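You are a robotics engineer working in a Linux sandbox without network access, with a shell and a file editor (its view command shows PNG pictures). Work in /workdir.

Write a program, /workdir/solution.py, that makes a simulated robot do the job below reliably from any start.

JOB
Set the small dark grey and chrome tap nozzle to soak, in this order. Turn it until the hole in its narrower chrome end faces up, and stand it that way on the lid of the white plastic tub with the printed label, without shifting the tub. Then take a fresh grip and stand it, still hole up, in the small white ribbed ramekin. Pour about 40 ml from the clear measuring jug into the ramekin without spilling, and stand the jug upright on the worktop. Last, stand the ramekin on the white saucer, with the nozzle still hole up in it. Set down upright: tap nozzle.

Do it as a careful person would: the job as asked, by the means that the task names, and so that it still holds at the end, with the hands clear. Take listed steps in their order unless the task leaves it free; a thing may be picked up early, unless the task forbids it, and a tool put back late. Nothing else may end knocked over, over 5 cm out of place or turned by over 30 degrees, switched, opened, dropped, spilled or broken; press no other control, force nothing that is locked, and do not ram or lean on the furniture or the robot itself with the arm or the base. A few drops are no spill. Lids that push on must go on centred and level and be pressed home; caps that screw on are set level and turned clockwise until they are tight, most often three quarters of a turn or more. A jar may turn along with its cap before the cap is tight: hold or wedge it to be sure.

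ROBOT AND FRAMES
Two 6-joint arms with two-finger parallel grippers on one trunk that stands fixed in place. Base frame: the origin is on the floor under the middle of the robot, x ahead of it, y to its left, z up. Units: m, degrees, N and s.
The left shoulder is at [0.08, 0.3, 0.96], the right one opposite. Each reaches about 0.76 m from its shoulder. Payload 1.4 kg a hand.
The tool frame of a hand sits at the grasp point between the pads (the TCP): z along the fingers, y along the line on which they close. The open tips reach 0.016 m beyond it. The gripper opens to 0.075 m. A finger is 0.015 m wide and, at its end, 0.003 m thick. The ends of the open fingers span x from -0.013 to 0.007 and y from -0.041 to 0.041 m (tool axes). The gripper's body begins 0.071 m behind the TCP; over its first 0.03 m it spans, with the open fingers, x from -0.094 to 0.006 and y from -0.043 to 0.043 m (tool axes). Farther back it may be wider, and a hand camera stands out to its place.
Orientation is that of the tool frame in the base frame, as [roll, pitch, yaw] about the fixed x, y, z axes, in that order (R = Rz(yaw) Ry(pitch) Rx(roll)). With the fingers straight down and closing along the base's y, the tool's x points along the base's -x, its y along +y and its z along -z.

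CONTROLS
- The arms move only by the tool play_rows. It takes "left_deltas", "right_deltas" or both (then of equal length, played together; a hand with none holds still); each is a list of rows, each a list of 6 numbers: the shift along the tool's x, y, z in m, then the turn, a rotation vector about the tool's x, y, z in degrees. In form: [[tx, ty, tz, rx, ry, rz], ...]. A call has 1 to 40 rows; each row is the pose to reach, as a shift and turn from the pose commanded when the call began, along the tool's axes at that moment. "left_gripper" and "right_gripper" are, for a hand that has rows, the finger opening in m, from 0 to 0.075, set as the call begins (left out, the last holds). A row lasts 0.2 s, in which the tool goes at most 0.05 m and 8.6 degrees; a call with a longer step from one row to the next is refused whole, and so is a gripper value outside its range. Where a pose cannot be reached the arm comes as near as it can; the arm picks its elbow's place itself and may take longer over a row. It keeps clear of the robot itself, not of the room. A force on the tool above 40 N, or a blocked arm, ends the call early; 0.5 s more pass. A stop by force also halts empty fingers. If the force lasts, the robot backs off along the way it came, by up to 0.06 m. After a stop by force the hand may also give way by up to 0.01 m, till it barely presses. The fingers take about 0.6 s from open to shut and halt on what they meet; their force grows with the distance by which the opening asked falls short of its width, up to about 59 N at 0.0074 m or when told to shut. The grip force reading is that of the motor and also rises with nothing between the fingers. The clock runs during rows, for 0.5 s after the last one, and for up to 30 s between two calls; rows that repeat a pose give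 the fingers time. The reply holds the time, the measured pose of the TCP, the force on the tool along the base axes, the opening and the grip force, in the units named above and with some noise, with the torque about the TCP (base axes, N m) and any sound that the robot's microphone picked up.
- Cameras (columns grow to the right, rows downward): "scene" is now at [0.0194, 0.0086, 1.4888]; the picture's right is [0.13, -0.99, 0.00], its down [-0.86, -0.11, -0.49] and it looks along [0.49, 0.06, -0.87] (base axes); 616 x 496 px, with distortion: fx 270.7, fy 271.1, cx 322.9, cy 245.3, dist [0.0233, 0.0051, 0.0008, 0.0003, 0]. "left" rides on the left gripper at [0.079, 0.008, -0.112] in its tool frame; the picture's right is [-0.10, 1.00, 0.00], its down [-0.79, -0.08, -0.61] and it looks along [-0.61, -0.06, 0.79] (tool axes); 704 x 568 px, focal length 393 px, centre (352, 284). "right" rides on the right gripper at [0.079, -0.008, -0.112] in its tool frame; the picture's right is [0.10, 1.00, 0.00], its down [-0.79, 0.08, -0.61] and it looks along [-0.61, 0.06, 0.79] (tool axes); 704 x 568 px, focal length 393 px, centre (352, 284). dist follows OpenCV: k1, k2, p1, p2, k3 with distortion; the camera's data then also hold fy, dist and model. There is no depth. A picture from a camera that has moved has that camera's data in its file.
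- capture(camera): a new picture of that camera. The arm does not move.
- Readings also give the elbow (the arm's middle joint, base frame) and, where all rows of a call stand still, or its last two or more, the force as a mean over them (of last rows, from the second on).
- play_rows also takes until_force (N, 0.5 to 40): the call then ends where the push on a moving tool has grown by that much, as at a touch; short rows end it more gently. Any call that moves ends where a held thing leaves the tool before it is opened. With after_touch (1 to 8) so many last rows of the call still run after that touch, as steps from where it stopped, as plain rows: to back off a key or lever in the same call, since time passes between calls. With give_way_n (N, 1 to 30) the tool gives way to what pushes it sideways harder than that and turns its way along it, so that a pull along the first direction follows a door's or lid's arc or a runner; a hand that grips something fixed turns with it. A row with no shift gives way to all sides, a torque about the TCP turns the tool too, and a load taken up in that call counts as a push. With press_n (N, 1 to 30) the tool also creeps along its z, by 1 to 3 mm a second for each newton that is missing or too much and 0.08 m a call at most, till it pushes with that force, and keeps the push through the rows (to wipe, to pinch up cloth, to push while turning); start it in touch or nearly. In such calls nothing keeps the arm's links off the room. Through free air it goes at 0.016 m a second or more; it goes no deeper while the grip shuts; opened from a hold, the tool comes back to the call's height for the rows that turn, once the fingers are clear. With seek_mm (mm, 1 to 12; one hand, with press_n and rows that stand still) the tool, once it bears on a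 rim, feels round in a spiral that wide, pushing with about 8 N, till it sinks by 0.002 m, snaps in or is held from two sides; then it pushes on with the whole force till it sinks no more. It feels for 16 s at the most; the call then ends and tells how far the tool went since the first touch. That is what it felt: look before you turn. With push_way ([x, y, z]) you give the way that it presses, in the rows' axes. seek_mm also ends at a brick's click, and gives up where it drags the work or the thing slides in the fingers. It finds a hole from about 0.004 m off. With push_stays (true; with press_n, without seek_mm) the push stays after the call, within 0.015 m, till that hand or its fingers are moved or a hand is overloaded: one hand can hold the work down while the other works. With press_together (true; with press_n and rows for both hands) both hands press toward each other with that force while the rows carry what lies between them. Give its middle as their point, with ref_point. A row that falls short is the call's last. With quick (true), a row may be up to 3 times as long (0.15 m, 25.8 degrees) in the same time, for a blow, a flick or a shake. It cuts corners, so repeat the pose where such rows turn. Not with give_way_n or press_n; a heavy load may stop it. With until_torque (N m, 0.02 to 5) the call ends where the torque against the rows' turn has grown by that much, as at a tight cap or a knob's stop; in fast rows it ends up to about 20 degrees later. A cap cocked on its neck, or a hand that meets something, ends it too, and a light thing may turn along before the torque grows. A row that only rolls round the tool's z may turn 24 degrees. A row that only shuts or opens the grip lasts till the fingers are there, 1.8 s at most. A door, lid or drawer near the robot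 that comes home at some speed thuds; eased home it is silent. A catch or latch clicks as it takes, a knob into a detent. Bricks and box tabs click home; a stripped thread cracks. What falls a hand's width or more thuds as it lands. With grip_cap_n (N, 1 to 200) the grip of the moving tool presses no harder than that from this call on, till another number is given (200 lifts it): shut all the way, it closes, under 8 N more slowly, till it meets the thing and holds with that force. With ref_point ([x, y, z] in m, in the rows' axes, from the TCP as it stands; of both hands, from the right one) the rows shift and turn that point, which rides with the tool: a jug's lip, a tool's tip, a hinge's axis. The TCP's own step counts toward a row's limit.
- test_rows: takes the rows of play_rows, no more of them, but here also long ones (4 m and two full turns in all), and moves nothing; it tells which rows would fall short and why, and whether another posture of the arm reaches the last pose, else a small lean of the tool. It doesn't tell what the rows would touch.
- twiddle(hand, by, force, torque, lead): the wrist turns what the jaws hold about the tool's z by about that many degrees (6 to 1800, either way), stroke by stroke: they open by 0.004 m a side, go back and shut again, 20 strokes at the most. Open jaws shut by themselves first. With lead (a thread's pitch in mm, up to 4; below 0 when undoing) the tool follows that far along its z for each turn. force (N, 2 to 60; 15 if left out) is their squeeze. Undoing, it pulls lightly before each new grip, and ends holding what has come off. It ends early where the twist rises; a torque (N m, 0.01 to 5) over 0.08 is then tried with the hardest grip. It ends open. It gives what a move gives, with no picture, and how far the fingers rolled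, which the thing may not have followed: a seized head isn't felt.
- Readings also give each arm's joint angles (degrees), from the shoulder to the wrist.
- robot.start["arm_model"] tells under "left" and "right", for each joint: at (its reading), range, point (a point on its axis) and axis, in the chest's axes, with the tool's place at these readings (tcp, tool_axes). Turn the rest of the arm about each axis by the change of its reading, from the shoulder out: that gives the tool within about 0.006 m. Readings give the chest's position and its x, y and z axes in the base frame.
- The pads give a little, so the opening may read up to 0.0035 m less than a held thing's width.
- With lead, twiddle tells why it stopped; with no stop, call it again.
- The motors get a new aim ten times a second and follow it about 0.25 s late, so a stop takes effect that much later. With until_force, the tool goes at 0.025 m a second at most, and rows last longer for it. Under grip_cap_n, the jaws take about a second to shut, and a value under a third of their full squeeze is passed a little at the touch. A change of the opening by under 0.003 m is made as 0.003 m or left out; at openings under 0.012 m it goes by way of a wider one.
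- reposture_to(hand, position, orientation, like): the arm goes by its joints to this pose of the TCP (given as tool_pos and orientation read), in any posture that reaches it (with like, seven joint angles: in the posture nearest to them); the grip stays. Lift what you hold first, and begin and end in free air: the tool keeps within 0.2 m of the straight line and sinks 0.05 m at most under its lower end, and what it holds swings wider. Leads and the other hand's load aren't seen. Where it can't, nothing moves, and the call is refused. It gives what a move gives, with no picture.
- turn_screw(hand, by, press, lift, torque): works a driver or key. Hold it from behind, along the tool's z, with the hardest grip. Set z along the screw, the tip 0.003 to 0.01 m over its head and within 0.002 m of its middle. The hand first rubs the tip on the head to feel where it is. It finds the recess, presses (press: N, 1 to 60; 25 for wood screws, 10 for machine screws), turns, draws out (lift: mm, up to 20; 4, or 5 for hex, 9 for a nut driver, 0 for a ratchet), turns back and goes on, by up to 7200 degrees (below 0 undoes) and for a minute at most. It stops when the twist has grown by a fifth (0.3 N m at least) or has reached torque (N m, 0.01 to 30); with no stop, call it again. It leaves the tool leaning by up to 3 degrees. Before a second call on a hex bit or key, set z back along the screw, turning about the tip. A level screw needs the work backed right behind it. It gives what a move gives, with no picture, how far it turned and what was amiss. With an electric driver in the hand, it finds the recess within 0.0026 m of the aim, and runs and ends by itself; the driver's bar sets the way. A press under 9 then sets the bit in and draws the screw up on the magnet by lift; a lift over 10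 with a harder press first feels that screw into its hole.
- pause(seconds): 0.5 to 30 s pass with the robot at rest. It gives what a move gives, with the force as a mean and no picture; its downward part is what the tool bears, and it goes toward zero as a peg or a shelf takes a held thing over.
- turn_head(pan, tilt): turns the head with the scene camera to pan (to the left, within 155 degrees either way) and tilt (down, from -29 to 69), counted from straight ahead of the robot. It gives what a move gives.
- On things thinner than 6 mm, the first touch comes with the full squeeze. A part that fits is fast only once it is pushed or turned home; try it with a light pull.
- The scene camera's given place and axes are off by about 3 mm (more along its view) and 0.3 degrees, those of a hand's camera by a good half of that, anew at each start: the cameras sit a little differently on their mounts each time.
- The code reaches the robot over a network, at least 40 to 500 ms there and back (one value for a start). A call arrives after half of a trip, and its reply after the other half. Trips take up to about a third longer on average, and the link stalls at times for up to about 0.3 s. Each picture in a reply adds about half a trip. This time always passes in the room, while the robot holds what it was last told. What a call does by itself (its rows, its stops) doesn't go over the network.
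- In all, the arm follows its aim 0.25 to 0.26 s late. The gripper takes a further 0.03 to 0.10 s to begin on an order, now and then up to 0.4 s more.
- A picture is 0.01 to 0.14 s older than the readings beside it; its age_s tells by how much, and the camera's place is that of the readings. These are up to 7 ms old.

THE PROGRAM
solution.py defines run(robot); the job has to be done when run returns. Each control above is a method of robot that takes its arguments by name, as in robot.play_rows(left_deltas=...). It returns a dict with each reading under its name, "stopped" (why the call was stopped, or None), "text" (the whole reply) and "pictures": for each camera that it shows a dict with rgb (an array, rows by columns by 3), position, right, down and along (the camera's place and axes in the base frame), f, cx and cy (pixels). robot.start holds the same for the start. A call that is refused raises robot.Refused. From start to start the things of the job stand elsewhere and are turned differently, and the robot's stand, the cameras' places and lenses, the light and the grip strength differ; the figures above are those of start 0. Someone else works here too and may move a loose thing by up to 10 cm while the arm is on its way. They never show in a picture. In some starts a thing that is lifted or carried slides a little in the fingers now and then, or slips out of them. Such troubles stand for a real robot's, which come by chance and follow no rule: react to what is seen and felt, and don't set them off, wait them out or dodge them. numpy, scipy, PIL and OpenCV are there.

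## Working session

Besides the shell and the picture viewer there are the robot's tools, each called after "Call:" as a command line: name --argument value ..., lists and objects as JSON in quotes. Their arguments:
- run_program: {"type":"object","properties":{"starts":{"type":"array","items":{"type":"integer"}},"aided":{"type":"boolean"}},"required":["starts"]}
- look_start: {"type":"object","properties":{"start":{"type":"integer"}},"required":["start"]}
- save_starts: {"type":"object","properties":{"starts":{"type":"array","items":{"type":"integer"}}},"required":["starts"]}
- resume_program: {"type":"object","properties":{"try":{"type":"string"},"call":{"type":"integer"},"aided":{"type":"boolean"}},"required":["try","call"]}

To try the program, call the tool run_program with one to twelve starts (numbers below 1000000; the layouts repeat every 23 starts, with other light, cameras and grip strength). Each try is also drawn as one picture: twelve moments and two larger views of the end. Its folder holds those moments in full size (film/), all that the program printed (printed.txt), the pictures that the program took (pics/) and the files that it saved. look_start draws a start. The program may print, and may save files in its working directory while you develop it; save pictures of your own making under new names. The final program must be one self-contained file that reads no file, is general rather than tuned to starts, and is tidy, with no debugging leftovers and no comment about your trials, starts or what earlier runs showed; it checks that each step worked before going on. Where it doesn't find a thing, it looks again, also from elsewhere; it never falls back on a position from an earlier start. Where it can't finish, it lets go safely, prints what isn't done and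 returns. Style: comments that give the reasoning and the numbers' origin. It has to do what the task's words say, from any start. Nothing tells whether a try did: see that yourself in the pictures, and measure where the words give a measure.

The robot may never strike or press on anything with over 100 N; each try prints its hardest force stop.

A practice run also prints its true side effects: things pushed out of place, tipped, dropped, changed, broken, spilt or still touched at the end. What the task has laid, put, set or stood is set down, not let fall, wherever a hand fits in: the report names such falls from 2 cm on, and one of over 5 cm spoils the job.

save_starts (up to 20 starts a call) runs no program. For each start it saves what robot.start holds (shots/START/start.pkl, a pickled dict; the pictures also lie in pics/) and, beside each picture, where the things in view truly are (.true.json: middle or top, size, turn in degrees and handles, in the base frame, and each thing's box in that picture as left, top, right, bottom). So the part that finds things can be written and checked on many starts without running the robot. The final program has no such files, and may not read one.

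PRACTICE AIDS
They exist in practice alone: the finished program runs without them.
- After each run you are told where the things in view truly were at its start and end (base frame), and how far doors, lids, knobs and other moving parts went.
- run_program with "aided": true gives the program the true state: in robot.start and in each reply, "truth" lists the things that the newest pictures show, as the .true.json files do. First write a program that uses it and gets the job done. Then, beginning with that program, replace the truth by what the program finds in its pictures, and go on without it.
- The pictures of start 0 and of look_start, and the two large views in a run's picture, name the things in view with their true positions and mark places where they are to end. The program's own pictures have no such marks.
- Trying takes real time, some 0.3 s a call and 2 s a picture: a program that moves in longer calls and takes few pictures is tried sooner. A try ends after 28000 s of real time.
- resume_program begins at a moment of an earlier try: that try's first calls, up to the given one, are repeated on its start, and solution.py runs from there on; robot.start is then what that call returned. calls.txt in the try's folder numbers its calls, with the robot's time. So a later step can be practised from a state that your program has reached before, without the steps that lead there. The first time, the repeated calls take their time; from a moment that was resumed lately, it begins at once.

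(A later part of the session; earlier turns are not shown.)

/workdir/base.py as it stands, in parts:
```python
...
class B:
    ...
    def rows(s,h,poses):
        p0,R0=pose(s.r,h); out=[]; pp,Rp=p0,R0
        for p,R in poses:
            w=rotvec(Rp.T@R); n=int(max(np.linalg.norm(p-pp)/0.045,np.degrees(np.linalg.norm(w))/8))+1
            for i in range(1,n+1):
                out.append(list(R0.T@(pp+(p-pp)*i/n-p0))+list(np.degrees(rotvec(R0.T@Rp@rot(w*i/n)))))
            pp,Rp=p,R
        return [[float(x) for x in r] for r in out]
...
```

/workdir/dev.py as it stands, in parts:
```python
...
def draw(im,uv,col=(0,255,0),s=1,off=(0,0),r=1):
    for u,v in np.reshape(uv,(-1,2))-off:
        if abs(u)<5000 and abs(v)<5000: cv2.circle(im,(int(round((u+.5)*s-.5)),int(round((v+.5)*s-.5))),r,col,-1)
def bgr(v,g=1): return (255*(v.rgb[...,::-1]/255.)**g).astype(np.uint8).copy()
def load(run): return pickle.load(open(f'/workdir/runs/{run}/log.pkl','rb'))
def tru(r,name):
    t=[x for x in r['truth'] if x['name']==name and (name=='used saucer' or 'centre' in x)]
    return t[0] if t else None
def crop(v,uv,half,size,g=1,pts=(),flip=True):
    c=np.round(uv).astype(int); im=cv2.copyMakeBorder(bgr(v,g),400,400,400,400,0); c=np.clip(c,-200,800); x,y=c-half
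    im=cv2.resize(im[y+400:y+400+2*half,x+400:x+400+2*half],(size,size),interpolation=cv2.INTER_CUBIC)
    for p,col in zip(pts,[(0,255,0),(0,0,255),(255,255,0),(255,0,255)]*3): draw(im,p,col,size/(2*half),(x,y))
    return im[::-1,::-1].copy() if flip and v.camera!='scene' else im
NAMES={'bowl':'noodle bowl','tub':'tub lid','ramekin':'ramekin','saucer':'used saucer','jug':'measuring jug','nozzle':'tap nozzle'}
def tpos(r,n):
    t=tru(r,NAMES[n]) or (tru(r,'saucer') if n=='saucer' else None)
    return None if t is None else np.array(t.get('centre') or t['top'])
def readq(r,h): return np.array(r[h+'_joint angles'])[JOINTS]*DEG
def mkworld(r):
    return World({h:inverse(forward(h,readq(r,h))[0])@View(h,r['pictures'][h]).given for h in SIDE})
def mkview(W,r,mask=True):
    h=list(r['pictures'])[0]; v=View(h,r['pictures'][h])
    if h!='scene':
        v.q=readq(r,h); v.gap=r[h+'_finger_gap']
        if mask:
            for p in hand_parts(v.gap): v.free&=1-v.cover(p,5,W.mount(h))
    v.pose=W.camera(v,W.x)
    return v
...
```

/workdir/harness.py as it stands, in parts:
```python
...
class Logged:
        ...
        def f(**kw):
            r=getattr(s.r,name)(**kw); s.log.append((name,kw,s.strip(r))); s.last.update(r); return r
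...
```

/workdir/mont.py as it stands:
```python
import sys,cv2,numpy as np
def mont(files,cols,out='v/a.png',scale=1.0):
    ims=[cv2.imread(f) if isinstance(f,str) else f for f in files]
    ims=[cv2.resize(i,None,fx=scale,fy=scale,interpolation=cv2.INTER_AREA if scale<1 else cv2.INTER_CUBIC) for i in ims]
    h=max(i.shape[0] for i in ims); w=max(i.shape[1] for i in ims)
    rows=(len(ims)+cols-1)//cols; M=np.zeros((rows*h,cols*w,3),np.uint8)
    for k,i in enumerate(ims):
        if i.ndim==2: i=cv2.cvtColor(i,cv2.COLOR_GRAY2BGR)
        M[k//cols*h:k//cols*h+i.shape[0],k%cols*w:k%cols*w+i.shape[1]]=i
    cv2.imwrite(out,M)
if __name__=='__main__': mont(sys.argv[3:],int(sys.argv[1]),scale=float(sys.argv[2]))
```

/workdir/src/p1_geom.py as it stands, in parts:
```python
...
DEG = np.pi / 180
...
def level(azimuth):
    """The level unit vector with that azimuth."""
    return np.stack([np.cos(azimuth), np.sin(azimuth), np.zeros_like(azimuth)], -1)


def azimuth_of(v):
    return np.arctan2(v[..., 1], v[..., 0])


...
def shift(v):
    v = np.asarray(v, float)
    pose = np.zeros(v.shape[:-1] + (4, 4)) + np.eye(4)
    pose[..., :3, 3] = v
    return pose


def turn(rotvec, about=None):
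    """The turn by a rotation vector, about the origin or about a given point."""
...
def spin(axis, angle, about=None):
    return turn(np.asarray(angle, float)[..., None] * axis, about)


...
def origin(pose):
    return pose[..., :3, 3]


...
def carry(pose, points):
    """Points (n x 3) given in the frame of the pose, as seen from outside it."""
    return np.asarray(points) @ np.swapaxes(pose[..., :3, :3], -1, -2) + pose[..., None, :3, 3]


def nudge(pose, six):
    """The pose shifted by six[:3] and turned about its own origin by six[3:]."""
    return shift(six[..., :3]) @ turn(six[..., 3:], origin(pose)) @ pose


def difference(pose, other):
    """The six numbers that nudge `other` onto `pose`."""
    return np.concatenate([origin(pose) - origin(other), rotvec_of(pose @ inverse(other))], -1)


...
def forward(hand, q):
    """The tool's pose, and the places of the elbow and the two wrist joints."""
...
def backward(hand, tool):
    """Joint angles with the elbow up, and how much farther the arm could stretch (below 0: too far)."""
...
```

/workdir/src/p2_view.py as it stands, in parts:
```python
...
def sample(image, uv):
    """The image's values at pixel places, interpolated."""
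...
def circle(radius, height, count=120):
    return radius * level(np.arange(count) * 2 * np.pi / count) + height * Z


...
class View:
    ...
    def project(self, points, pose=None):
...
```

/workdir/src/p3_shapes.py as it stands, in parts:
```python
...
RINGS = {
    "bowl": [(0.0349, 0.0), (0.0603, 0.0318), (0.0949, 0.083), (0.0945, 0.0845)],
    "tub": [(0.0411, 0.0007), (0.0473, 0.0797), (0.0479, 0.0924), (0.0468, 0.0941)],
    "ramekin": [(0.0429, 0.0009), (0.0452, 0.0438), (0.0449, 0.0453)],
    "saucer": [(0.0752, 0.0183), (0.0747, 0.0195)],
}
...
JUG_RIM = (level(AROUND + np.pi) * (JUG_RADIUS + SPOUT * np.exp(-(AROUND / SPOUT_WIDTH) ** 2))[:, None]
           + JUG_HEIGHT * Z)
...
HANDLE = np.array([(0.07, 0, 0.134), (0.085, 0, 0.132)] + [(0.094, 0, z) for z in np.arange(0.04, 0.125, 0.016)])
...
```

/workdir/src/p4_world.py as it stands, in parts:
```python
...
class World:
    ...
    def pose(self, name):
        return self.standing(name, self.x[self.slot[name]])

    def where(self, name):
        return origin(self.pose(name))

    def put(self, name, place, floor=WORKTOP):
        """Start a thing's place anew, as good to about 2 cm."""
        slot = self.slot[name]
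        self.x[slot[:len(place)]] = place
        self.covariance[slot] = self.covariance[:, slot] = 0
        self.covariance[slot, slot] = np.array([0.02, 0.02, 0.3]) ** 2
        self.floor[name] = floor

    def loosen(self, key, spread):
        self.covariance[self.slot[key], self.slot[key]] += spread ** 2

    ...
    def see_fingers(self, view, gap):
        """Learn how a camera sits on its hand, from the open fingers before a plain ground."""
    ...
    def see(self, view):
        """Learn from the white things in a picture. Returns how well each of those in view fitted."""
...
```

View /workdir/v/a.png

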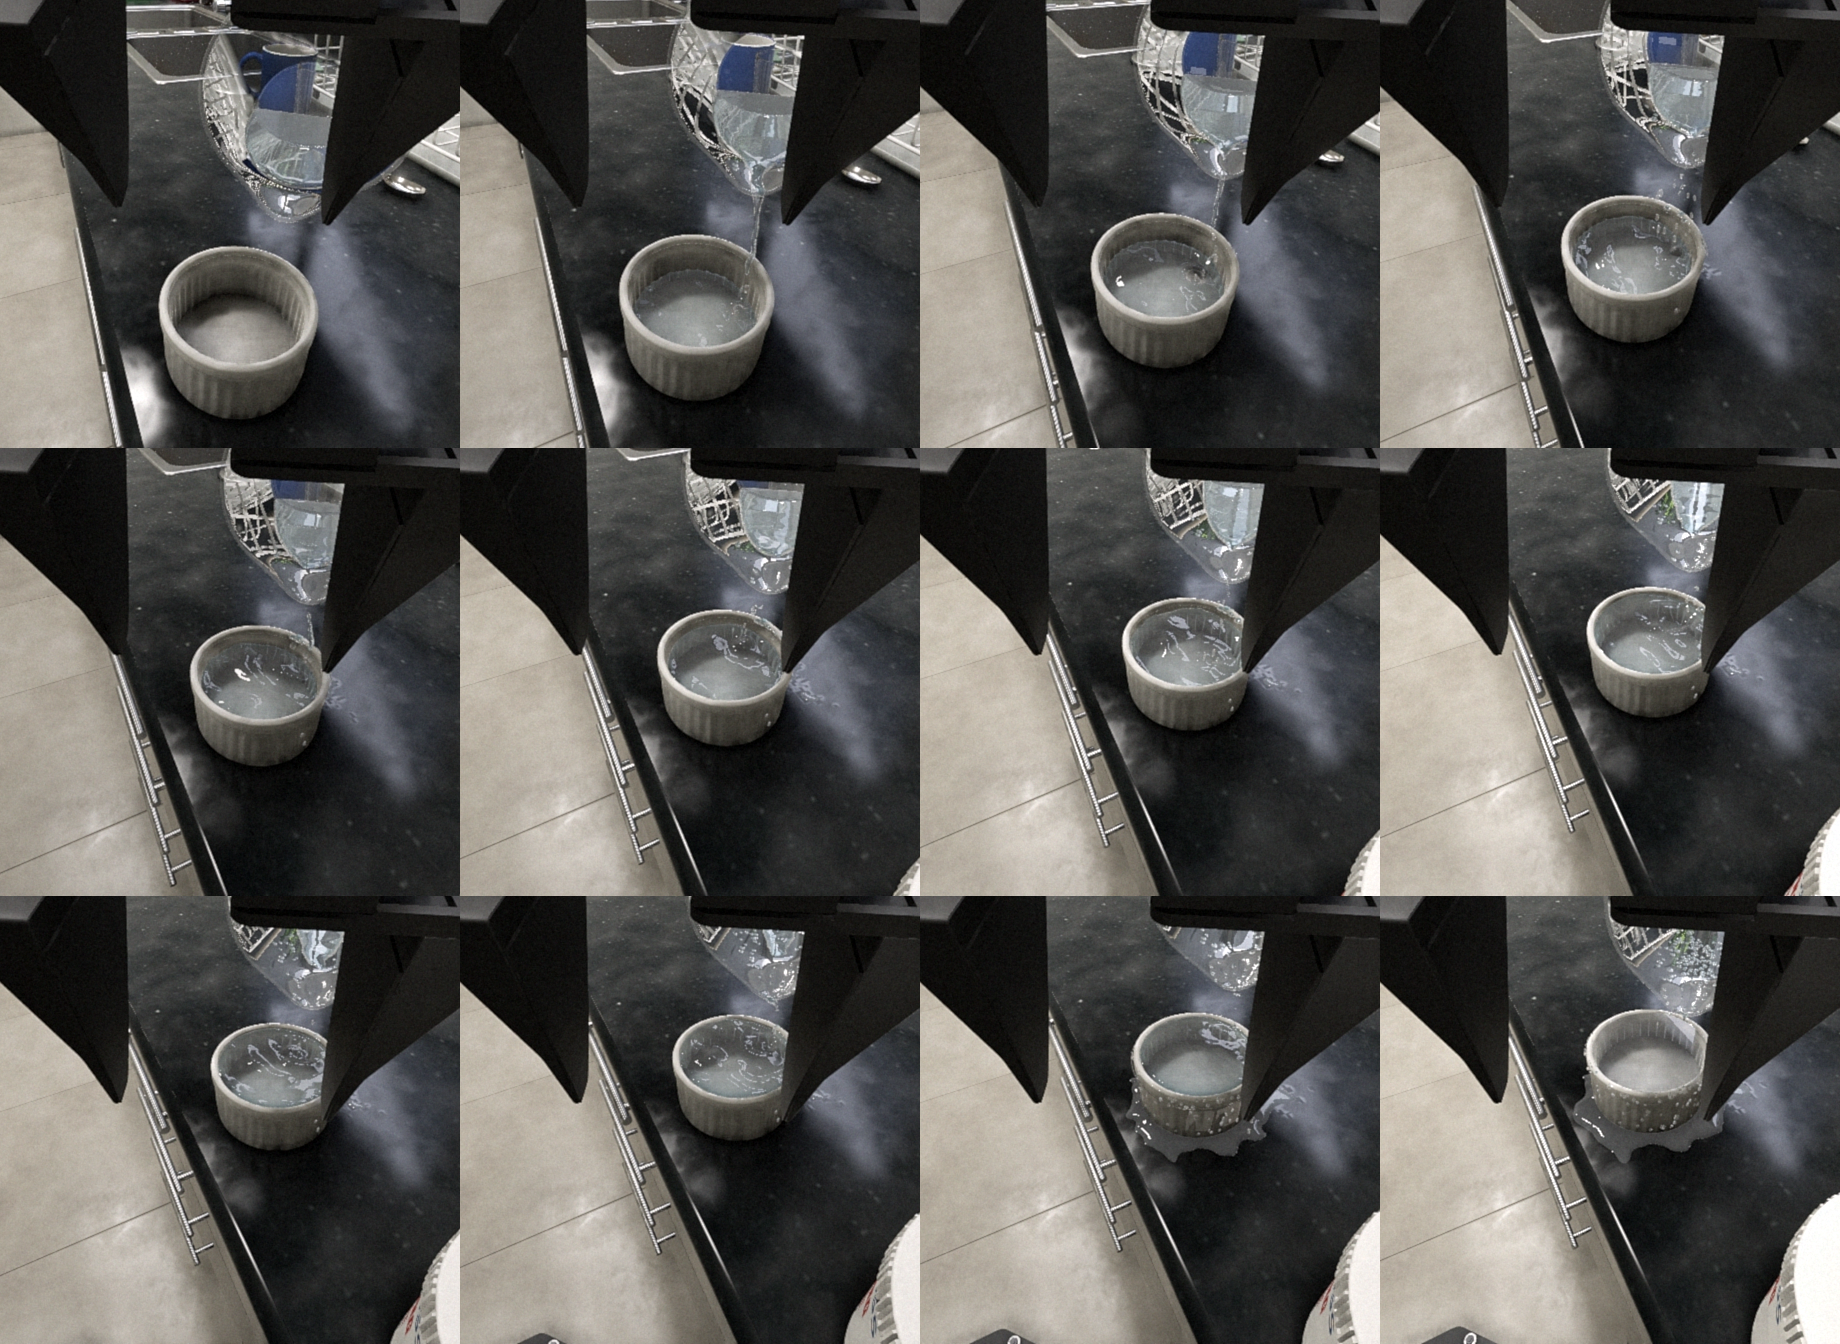

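View /workdir/v/b.png

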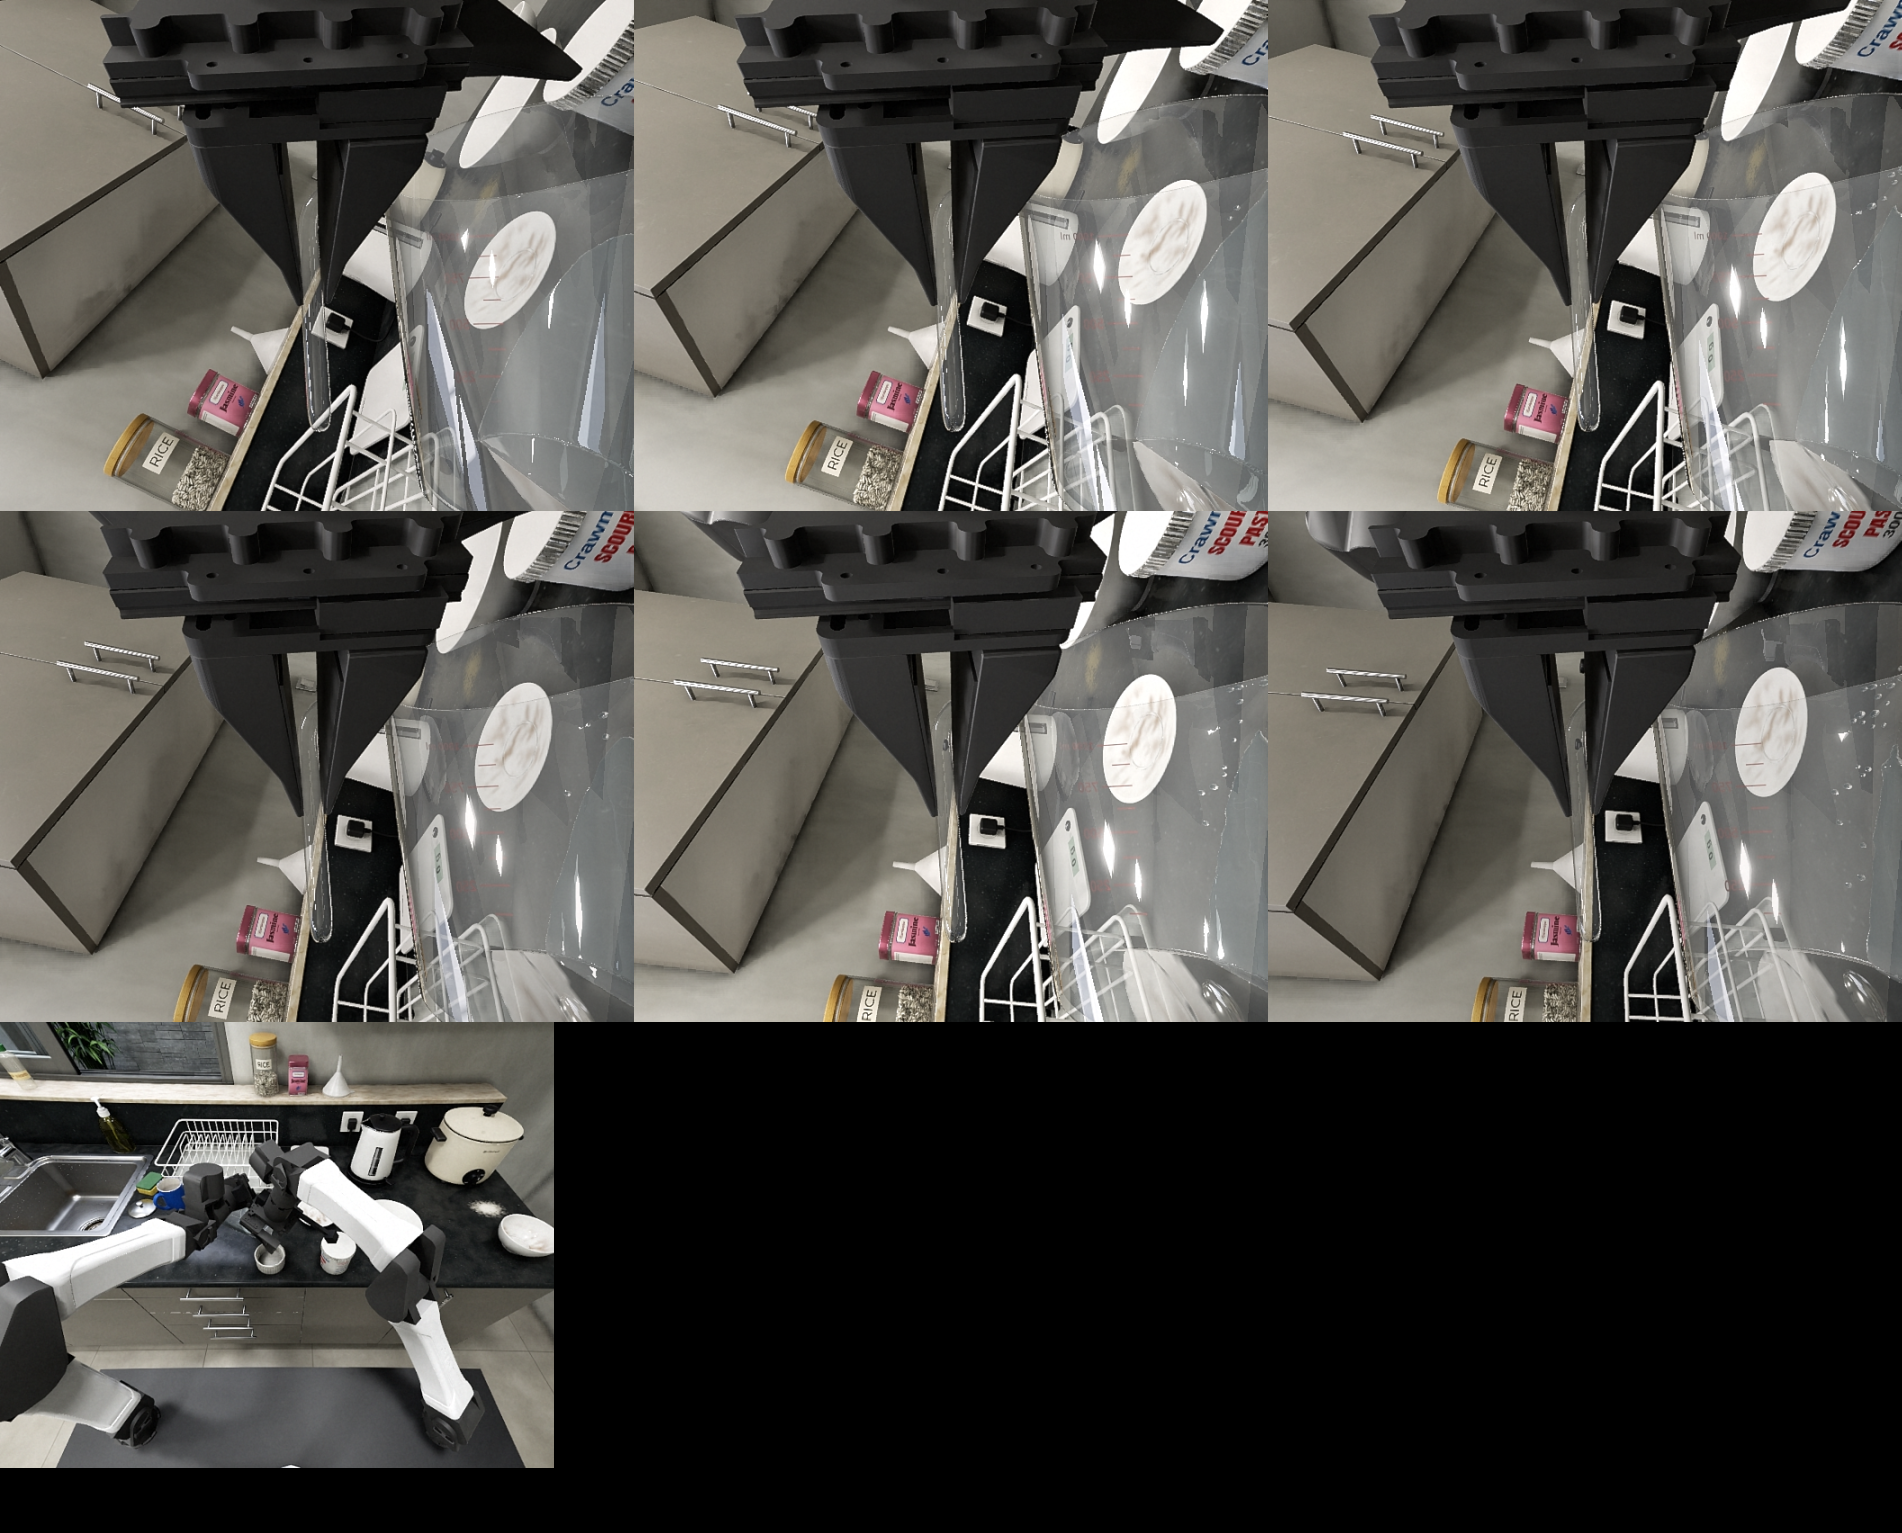

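```bash
cd /workdir && cat >> dev.py <<'EOF'
def load2(run):
    """list of (control, args, merged reply with pictures)"""
    import os
    log,notes=pickle.load(open(f'/workdir/runs/{run}/log.pkl','rb')); fs=sorted(f for f in os.listdir(f'/workdir/runs/{run}/pics') if f.endswith('.png'))
    want=sum(len(r.get('pictures') or {}) for _,_,r in log); by={c:[f for f in fs if f.endswith(c+'.png')] for c in('left','right','scene')}
    for c in by:
        n=sum(c in (r.get('pictures') or {}) for _,_,r in log); by[c]=by[c][len(by[c])-n:]
    out=[];m={}
    for name,kw,r in log:
        for c,p in (r.get('pictures') or {}).items(): p['file']=f'/workdir/runs/{run}/pics/'+by[c].pop(0)
        m={**m,**r,'pictures':r.get('pictures') or {}}; out.append((name,kw,m))
    return out,notes
def withpics(r):
    return {**r,'pictures':{c:{**p,'rgb':cv2.imread(p['file'])[...,::-1]} for c,p in r['pictures'].items()}}
def jugpose(t):
    return shift(t['centre'])@spin(Z,t['yaw']*DEG)@spin(Y,-t['tilt']*DEG)@shift([-.0145,0,-.0725])
EOF
cat > t11.py <<'EOF'
from dev import *
L,_=load2('007_start6'); W=mkworld(withpics(L[0][2])); r0=L[0][2]
for n in RINGS: W.put(n,tpos(r0,n)[:2]); s=W.slot[n]; W.covariance[s,s]=1e-8
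ims=[]
for i,(name,kw,r) in enumerate(L):
    if name!='capture' or i>42: continue
    r=withpics(r)
    if i in(7,8): v=mkview(W,r,False); W.see_fingers(v,v.gap); continue
    v=mkview(W,r); p0=v.pose; s=W.see(v); d=difference(v.pose,p0); print(i,v.camera,s,(d[:3]*1e3).round(1),(d[3:]/DEG).round(1),tru(r,'measuring jug'))
    if v.camera=='left' and i>12 or i==32:
        im=bgr(v,.8); P=jugpose(tru(r,'measuring jug'))
        for pts,col in((JUG_RIM,(0,255,0)),(circle(.049,0),(255,255,0)),(HANDLE,(0,0,255))): draw(im,v.project(carry(P,pts)),col,r=2)
        for n in RINGS: draw(im,v.project(carry(W.pose(n),circle(*RINGS[n][-1],60))),(255,0,255))
        ims.append(im[::-1,::-1] if v.camera!='scene' else im)
mont(ims,3,scale=.9)
EOF
python3 t11.py
```

```text
6 scene {'bowl': 0.8979591836734694, 'tub': 1.0, 'ramekin': 1.0, 'saucer': 1.0} [ 2.4 -0.9 -4.7] [ 0.   0.  -0.1] {'name': 'measuring jug', 'centre': [0.48, 0.291, 0.922], 'size': [0.173, 0.12, 0.145], 'yaw': 107.0, 'tilt': 0, 'foot_top_z': [0.85, 0.995], 'handles': [[0.456, 0.368, 0.93]]}
10 left {'bowl': 0.9428571428571428, 'tub': 0.8666666666666667, 'ramekin': 1.0, 'saucer': 1.0} [3. 0. 1.] [ 3.4 -1.6 -2.6] {'name': 'measuring jug', 'centre': [0.48, 0.291, 0.922], 'size': [0.173, 0.12, 0.145], 'yaw': 107.0, 'tilt': 0, 'foot_top_z': [0.85, 0.995], 'handles': [[0.456, 0.368, 0.93]]}
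12 left {'ramekin': 1.0, 'saucer': 1.0} [-0.9 -0.4 -0.2] [-0.2 -0.1 -0.2] {'name': 'measuring jug', 'centre': [0.48, 0.291, 0.922], 'size': [0.173, 0.12, 0.145], 'yaw': 107.0, 'tilt': 0, 'foot_top_z': [0.85, 0.995], 'handles': [[0.456, 0.368, 0.93]]}
18 left {} [0. 0. 0.] [0. 0. 0.] {'name': 'measuring jug', 'centre': [0.48, 0.291, 0.922], 'size': [0.173, 0.12, 0.145], 'yaw': 107.0, 'tilt': 0, 'foot_top_z': [0.85, 0.995], 'handles': [[0.456, 0.368, 0.93]]}
21 left {} [0. 0. 0.] [0. 0. 0.] {'name': 'measuring jug', 'centre': [0.487, 0.296, 0.922], 'size': [0.173, 0.12, 0.145], 'yaw': 98.0, 'tilt': 0, 'foot_top_z': [0.85, 0.995], 'handles': [[0.475, 0.375, 0.93]]}
23 left {} [0. 0. 0.] [0. 0. 0.] {'name': 'measuring jug', 'centre': [0.491, 0.292, 0.923], 'size': [0.173, 0.12, 0.145], 'yaw': 100.0, 'tilt': 0, 'foot_top_z': [0.85, 0.996], 'handles': [[0.477, 0.371, 0.93]]}
25 right {'ramekin': 1.0, 'saucer': 1.0} [-5.8 -1.4 -2. ] [-0.1  2.8 -3.7] {'name': 'measuring jug', 'centre': [0.492, 0.292, 0.923], 'size': [0.173, 0.12, 0.145], 'yaw': 100.0, 'tilt': 0, 'foot_top_z': [0.85, 0.996], 'handles': [[0.478, 0.371, 0.93]]}
27 right {'ramekin': 1.0} [ 0.6  0.3 -0.7] [0. 0. 0.] {'name': 'measuring jug', 'centre': [0.492, 0.292, 0.923], 'size': [0.173, 0.12, 0.145], 'yaw': 100.0, 'tilt': 0, 'foot_top_z': [0.85, 0.996], 'handles': [[0.478, 0.371, 0.93]]}
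31 left {} [0. 0. 0.] [0. 0. 0.] {'name': 'measuring jug', 'centre': [0.5, 0.299, 0.976], 'size': [0.173, 0.12, 0.145], 'yaw': 107.0, 'tilt': 4, 'foot_top_z': [0.898, 1.054], 'handles': [[0.476, 0.376, 0.989]]}
32 scene {'bowl': 0.46938775510204084, 'tub': 0.8857142857142857, 'ramekin': 0.875, 'saucer': 0.4375} [ 0.2 -0.3 -0.2] [ 0. -0. -0.] {'name': 'measuring jug', 'centre': [0.5, 0.299, 0.976], 'size': [0.173, 0.12, 0.145], 'yaw': 107.0, 'tilt': 4, 'foot_top_z': [0.898, 1.055], 'handles': [[0.476, 0.376, 0.989]]}
37 left {'bowl': 0.625, 'saucer': 1.0} [-4.3  3.  -2.8] [-0.1  0.5  0.3] {'name': 'measuring jug', 'centre': [0.546, 0.138, 0.989], 'size': [0.173, 0.12, 0.145], 'yaw': 47.0, 'tilt': 63, 'foot_top_z': [0.877, 1.1], 'handles': [[0.567, 0.16, 1.064]]}
38 scene {'bowl': 0.46938775510204084, 'tub': 0.8285714285714286, 'ramekin': 0.875, 'saucer': 0.4375} [-0.  -0.1 -0.2] [ 0. -0. -0.] {'name': 'measuring jug', 'centre': [0.546, 0.138, 0.989], 'size': [0.173, 0.12, 0.145], 'yaw': 47.0, 'tilt': 63, 'foot_top_z': [0.877, 1.101], 'handles': [[0.567, 0.16, 1.064]]}
39 right {'ramekin': 0.9848484848484849} [ 0.1 -0.3 -0.5] [-0.1  0.2  0. ] {'name': 'measuring jug', 'centre': [0.546, 0.138, 0.989], 'size': [0.173, 0.12, 0.145], 'yaw': 47.0, 'tilt': 63, 'foot_top_z': [0.877, 1.101], 'handles': [[0.567, 0.16, 1.064]]}
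42 right {'ramekin': 0.984375} [ 0.3 -0.6 -0.2] [-0.   0.1 -0.1] {'name': 'measuring jug', 'centre': [0.553, 0.146, 1.0], 'size': [0.173, 0.12, 0.145], 'yaw': 53.0, 'tilt': 69, 'foot_top_z': [0.893, 1.107], 'handles': [[0.566, 0.163, 1.078]]}
```

View /workdir/v/a.png

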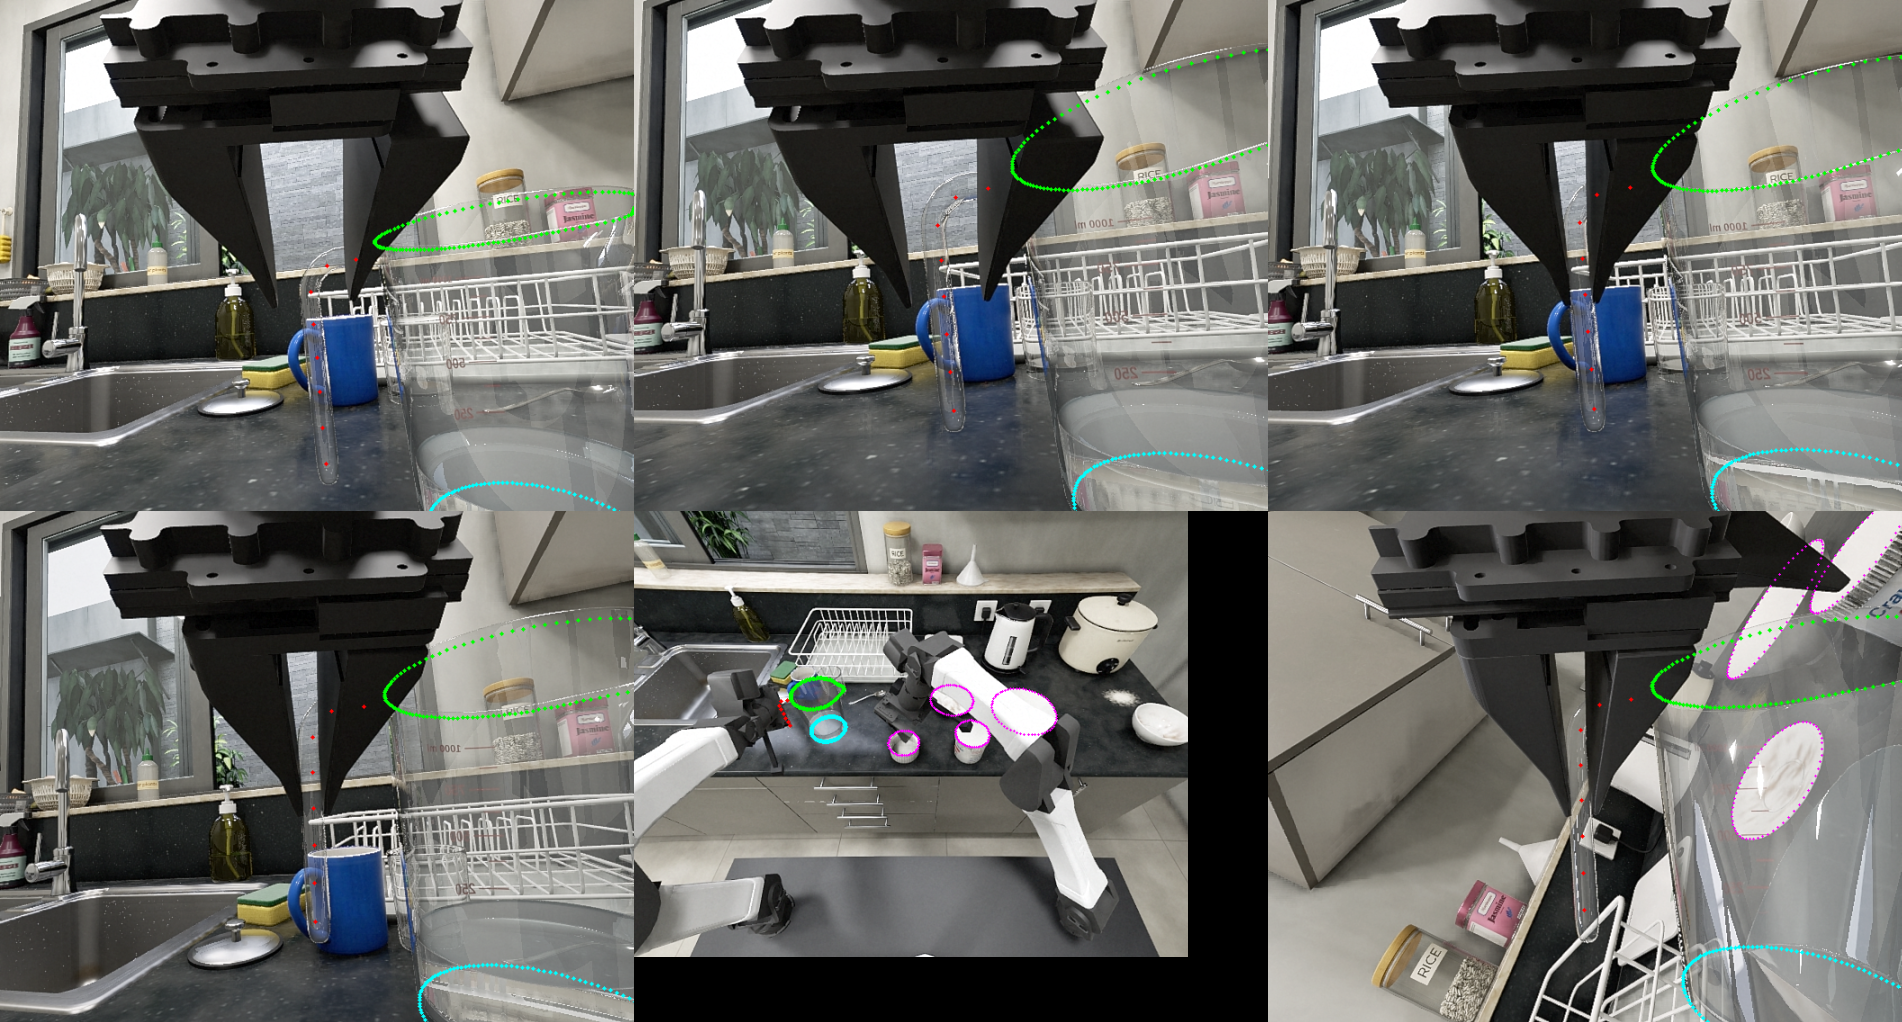

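```bash
cd /workdir && cat > t12.py <<'EOF'
from dev import *
from scipy.optimize import least_squares
L,_=load2(sys.argv[1]); 
def read(r,h):
    a=np.array(r[h+'_orientation'])*DEG; return shift(r[h+'_tool_pos'])@spin(Z,a[2])@spin(Y,a[1])@spin(X,a[0])
def jac(h,q):
    P=forward(h,q+1e-5*np.eye(6))[0]; return difference(P,forward(h,q)[0]).T/1e-5
h='left'; D=np.eye(4); rows=[]
for i,(name,kw,r) in enumerate(L):
    if name=='play_rows' and h+'_deltas' in kw:
        d=np.array(kw[h+'_deltas'][-1]); D=D@shift(d[:3])@turn(d[3:]*DEG)
    if name in('play_rows','pause') and (h+'_deltas' in kw or name=='pause'):
        q=readq(r,h); rows.append((i,D,q,jac(h,q).T@np.r_[r[h+'_force'],r[h+'_ft_torque']]))
C0=read(L[0][2],h); rows=[r for r in rows if r[0]<78]
Ds=np.array([r[1] for r in rows]); Q=np.array([r[2] for r in rows]); TAU=np.array([r[3] for r in rows])
def lead(x): return backward(h,nudge(C0,x[:6])@Ds)[0]-Q
def res(x): return ((lead(x)+TAU*x[6:])/[.2,.2,.2,.5,.5,.5]/DEG).ravel()
s=least_squares(res,np.r_[np.zeros(6),np.ones(6)*.03],loss='soft_l1'); x=s.x; print(x[:3]*1e3,x[3:6]/DEG,'Kp',1/x[6:]); print(origin(nudge(C0,x[:6])))
for r,l in zip(rows,lead(x)): print(r[0],(l/DEG).round(1),((l+r[3]*x[6:])/DEG).round(1),r[3].round(2))
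EOF
python3 t12.py 007_start6
```

```text
[-3.7038 -1.607  -1.3868] [-0.2577  0.6605  0.5388] Kp [ 78.2495  77.7946 117.9522  26.905   11.3763   9.6097]
[0.3024 0.3014 0.884 ]
1 [ 0.3  0.  -0.2  0.7  0.7  0.9] [ 0.2  0.2 -0.   0.9  1.4  0.3] [-0.17  0.21  0.37  0.11  0.14 -0.1 ]
2 [-0.2  0.2 -0.7  1.   0.8 -0.1] [-0.3  0.7 -0.1  2.4  1.2  0.3] [-0.14  0.72  1.29  0.66  0.08  0.07]
9 [-0.1  0.7 -0.5  0.5 -0.2  0.4] [ 0.   1.6  0.9  5.4 -0.3  0.5] [ 0.1   1.21  2.81  2.29 -0.02  0.01]
11 [-0.3 -0.5  0.8 -0.3 -0.3  0.8] [-0.2 -0.4  1.   0.6 -0.9  0.9] [ 0.25  0.02  0.46  0.42 -0.13  0.01]
13 [-0.2  0.   0.1  1.2  0.3  0.6] [-0.2 -0.5 -0.3  0.5  0.2  0.6] [ 0.07 -0.72 -0.93 -0.33 -0.01 -0.01]
14 [ 0.1  0.1 -0.4  0.5  0.4  0.1] [ 0.5  0.8  0.7  3.3 -0.5  0.5] [ 0.51  0.96  2.36  1.32 -0.2   0.06]
15 [ 0.1  0.1 -0.1  0.5  0.5  0.4] [-0.1 -0.2 -0.4  0.   1.1 -0.1] [-0.28 -0.4  -0.61 -0.24  0.1  -0.07]
16 [0.2 0.  0.2 0.5 0.7 0.5] [0.  0.  0.3 0.8 1.1 0.2] [-0.18 -0.04  0.19  0.14  0.09 -0.05]
17 [0.3 0.  0.5 0.8 0.8 0.7] [ 0.6 -0.7 -0.2 -0.7 -0.   1.1] [ 0.38 -0.92 -1.52 -0.73 -0.16  0.07]
19 [-0.1  0.4 -0.3  0.1  0.1  0.3] [-0.3  0.6  0.3  1.5  0.8  0. ] [-0.25  0.27  1.2   0.65  0.15 -0.04]
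20 [-0.1  0.2  0.1 -0.5  0.2  0.3] [0.  0.3 0.6 0.9 0.1 0.3] [ 0.11  0.07  1.12  0.65 -0.01 -0.01]
22 [-0.1  0.2  0.1 -0.4  0.6  0.2] [ 0.1  0.2  0.6  0.9 -0.   0.2] [ 0.16  0.04  1.09  0.6  -0.12 -0.01]
28 [ 0.  -1.6 -1.4 -3.   0.1  1.3] [-0.2  0.1 -0.2 -0.6  1.1  0.1] [-0.28  2.34  2.63  1.11  0.2  -0.2 ]
29 [-0.1 -1.7 -1.3 -4.2 -0.2  1.8] [-0.1 -0.5 -1.1 -4.2  0.3  0.5] [-0.03  1.58  0.46  0.01  0.11 -0.22]
30 [ 0.  -1.6 -1.2 -4.9 -0.2  2.2] [-0.   0.1 -0.  -2.5  0.6  0.3] [-0.05  2.31  2.43  1.09  0.15 -0.32]
33 [ 0.  -0.4 -1.2 -2.6 -1.7  1.6] [ 0.1  0.5 -0.1  0.3 -1.4  1.3] [ 0.09  1.31  2.36  1.38  0.07 -0.06]
34 [ 0.  -1.8 -1.1 -4.   0.9  0. ] [-0.2 -0.7 -1.  -3.9  0.4 -0. ] [-0.32  1.58  0.18  0.06 -0.11 -0.01]
35 [ 0.1 -1.9 -1.2 -4.6  1.1 -0. ] [-0.  -0.2 -0.5 -3.1  0.6  0.3] [-0.22  2.33  1.55  0.73 -0.09  0.05]
36 [ 0.1 -1.9 -1.4 -4.8  0.7  0. ] [ 0.1 -0.  -0.5 -2.9 -0.1  0.4] [ 0.03  2.58  1.9   0.88 -0.17  0.06]
40 [ 1.2 -1.6 -0.4 -4.9 -0.4 -0.5] [ 0.  -0.4  0.  -4.   0.6 -0.3] [-1.57  1.68  0.83  0.44  0.2   0.02]
41 [ 1.2 -1.6 -0.4 -4.9 -0.4 -0.5] [ 0.3 -0.2  0.  -3.9 -0.1 -0.3] [-1.28  1.87  0.84  0.45  0.06  0.03]
44 [ 1.8 -1.2 -0.1 -3.1 -2.3 -0.2] [ 0.1 -0.2 -0.1 -2.8 -1.1 -0.4] [-2.26  1.4   0.01  0.12  0.24 -0.03]
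45 [ 1.8 -1.2 -0.1 -3.1 -2.3 -0.2] [ 0.  -0.1 -0.  -2.7 -1.  -0.2] [-2.4   1.51  0.11  0.18  0.25 -0.01]
47 [ 2.4 -0.8  0.1 -1.2 -3.5 -0.1] [ 0.3  0.2  0.2 -0.9 -1.1  1. ] [-2.85  1.36  0.22  0.16  0.48  0.19]
48 [ 2.4 -0.8  0.1 -1.2 -3.5 -0. ] [ 0.3  0.   0.1 -1.1 -1.1  0.8] [-2.85  1.15  0.    0.06  0.47  0.13]
51 [ 2.9 -0.2  0.4  0.1 -4.5 -0. ] [ 0.1 -0.1  0.1 -0.5 -0.6  0.3] [-3.89  0.14 -0.73 -0.27  0.78  0.04]
52 [ 2.9 -0.2  0.4  0.1 -4.5 -0. ] [-0.1 -0.   0.  -0.5 -0.6  0.3] [-4.13  0.26 -0.81 -0.27  0.77  0.05]
54 [ 3.5  0.2  0.6  0.8 -5.1 -0.2] [-0.1 -0.4  0.4  0.3  1.8 -0.1] [-4.95 -0.73 -0.51 -0.21  1.37  0.02]
55 [ 3.4  0.3  0.6  0.8 -5.1 -0.1] [-0.  -0.2  0.1 -0.2  0.   0.1] [-4.66 -0.58 -1.18 -0.45  1.02  0.04]
58 [ 3.9  0.6  0.9  1.1 -5.8 -0.2] [ 0.2  0.   0.1 -0.3 -0.5 -0.4] [-5.07 -0.84 -1.64 -0.64  1.06 -0.04]
59 [ 3.9  0.6  0.9  1.1 -5.8 -0.2] [-0.1  0.4  0.3  0.2  0.1  0.1] [-5.46 -0.3  -1.27 -0.44  1.17  0.04]
61 [ 4.5  0.9  0.9  1.8 -6.5  0.4] [ 0.3 -0.1 -0.1 -0.1  0.1 -0.2] [-5.75 -1.39 -2.13 -0.89  1.31 -0.1 ]
62 [ 4.4  0.9  0.9  1.8 -6.5  0.4] [-0.1  0.1  0.1  0.4  0.7 -0.1] [-6.12 -1.03 -1.61 -0.67  1.44 -0.07]
65 [ 4.9  1.1  0.9  2.1 -7.6  0.2] [ 0.2  0.2 -0.2  0.3 -0.6  0. ] [-6.36 -1.19 -2.34 -0.83  1.38 -0.04]
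66 [ 4.9  1.1  0.9  2.1 -7.6  0.2] [-0.   0.3  0.   0.4 -0.1 -0.4] [-6.67 -1.08 -1.91 -0.77  1.5  -0.11]
68 [ 5.5  1.2  1.1  2.4 -8.8 -0.2] [-0.6  0.1  0.4  1.   1.7 -0.3] [-8.44 -1.45 -1.47 -0.62  2.08 -0.02]
69 [ 5.5  1.2  1.   2.4 -8.8 -0.2] [-0.1 -0.2 -0.1  0.3  0.3 -0.5] [-7.74 -1.85 -2.27 -0.97  1.81 -0.05]
72 [  6.6   1.2   1.2   3.2 -10.2  -0.2] [ 0.3 -0.   0.2  1.3 -0.2 -0. ] [-8.66 -1.63 -2.11 -0.9   1.99  0.03]
73 [  6.6   1.2   1.1   3.2 -10.2  -0.2] [ 0.1  0.1  0.1  1.3  0.  -0.1] [-8.94 -1.46 -2.1  -0.89  2.03  0.02]
75 [-18.8  24.8 -41.8  54.5 -55.3  48.4] [-23.6  23.9 -42.3  53.6 -46.5  47.9] [-6.57 -1.21 -0.92 -0.45  1.75 -0.07]
77 [ -8.4  40.  -27.2  51.8 -30.3  11.9] [ -8.4  41.1 -26.1  54.3 -29.8  10.8] [ 0.07  1.37  2.28  1.18  0.1  -0.18]
```

```bash
cd /workdir && cat > t13.py <<'EOF'
from dev import *
L,_=load2('007_start6'); W=mkworld(withpics(L[0][2])); r0=L[0][2]
for n in RINGS: W.put(n,tpos(r0,n)[:2]); s=W.slot[n]; W.covariance[s,s]=1e-8
ims=[];cr=[]
for i,(name,kw,r) in enumerate(L):
    if name!='capture' or 'right' not in r['pictures']: continue
    r=withpics(r)
    if i in(7,8): v=mkview(W,r,False); W.see_fingers(v,v.gap); continue
    v=mkview(W,r); W.loosen(('right','joints'),.3*DEG); s=W.see(v); c=W.where('ramekin')
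    if i<39: continue
    a0=azimuth_of(c-origin(v.pose)); a,z=np.meshgrid(a0+np.linspace(100,-100,400)*DEG,np.arange(.05,0,-.00025))
    pts=c+level(a)*.0385+z[...,None]*Z; im=sample(bgr(v),v.project(pts.reshape(-1,3)).reshape(200,400,2)); im=np.clip(im*1.5,0,255).astype(np.uint8)
    for zz in (.01,.02,.03,.04): cv2.line(im,(0,int((.05-zz)/.00025)),(12,int((.05-zz)/.00025)),(0,255,0))
    cv2.putText(im,f"{i} t{tru(r,'measuring jug')['tilt']}",(20,20),0,.6,(0,255,255),2); ims.append(im)
    if len(cr)<4: cr.append(crop(v,v.project((c+[0,0,.035])[None])[0],85,400,.8))
mont(ims,4,'v/b.png'); mont(cr,4); cv2.imwrite('v/a.png',np.vstack([cv2.imread('v/a.png'),cv2.imread('v/b.png')]))
EOF
python3 t13.py
```

```text
(no output)
```

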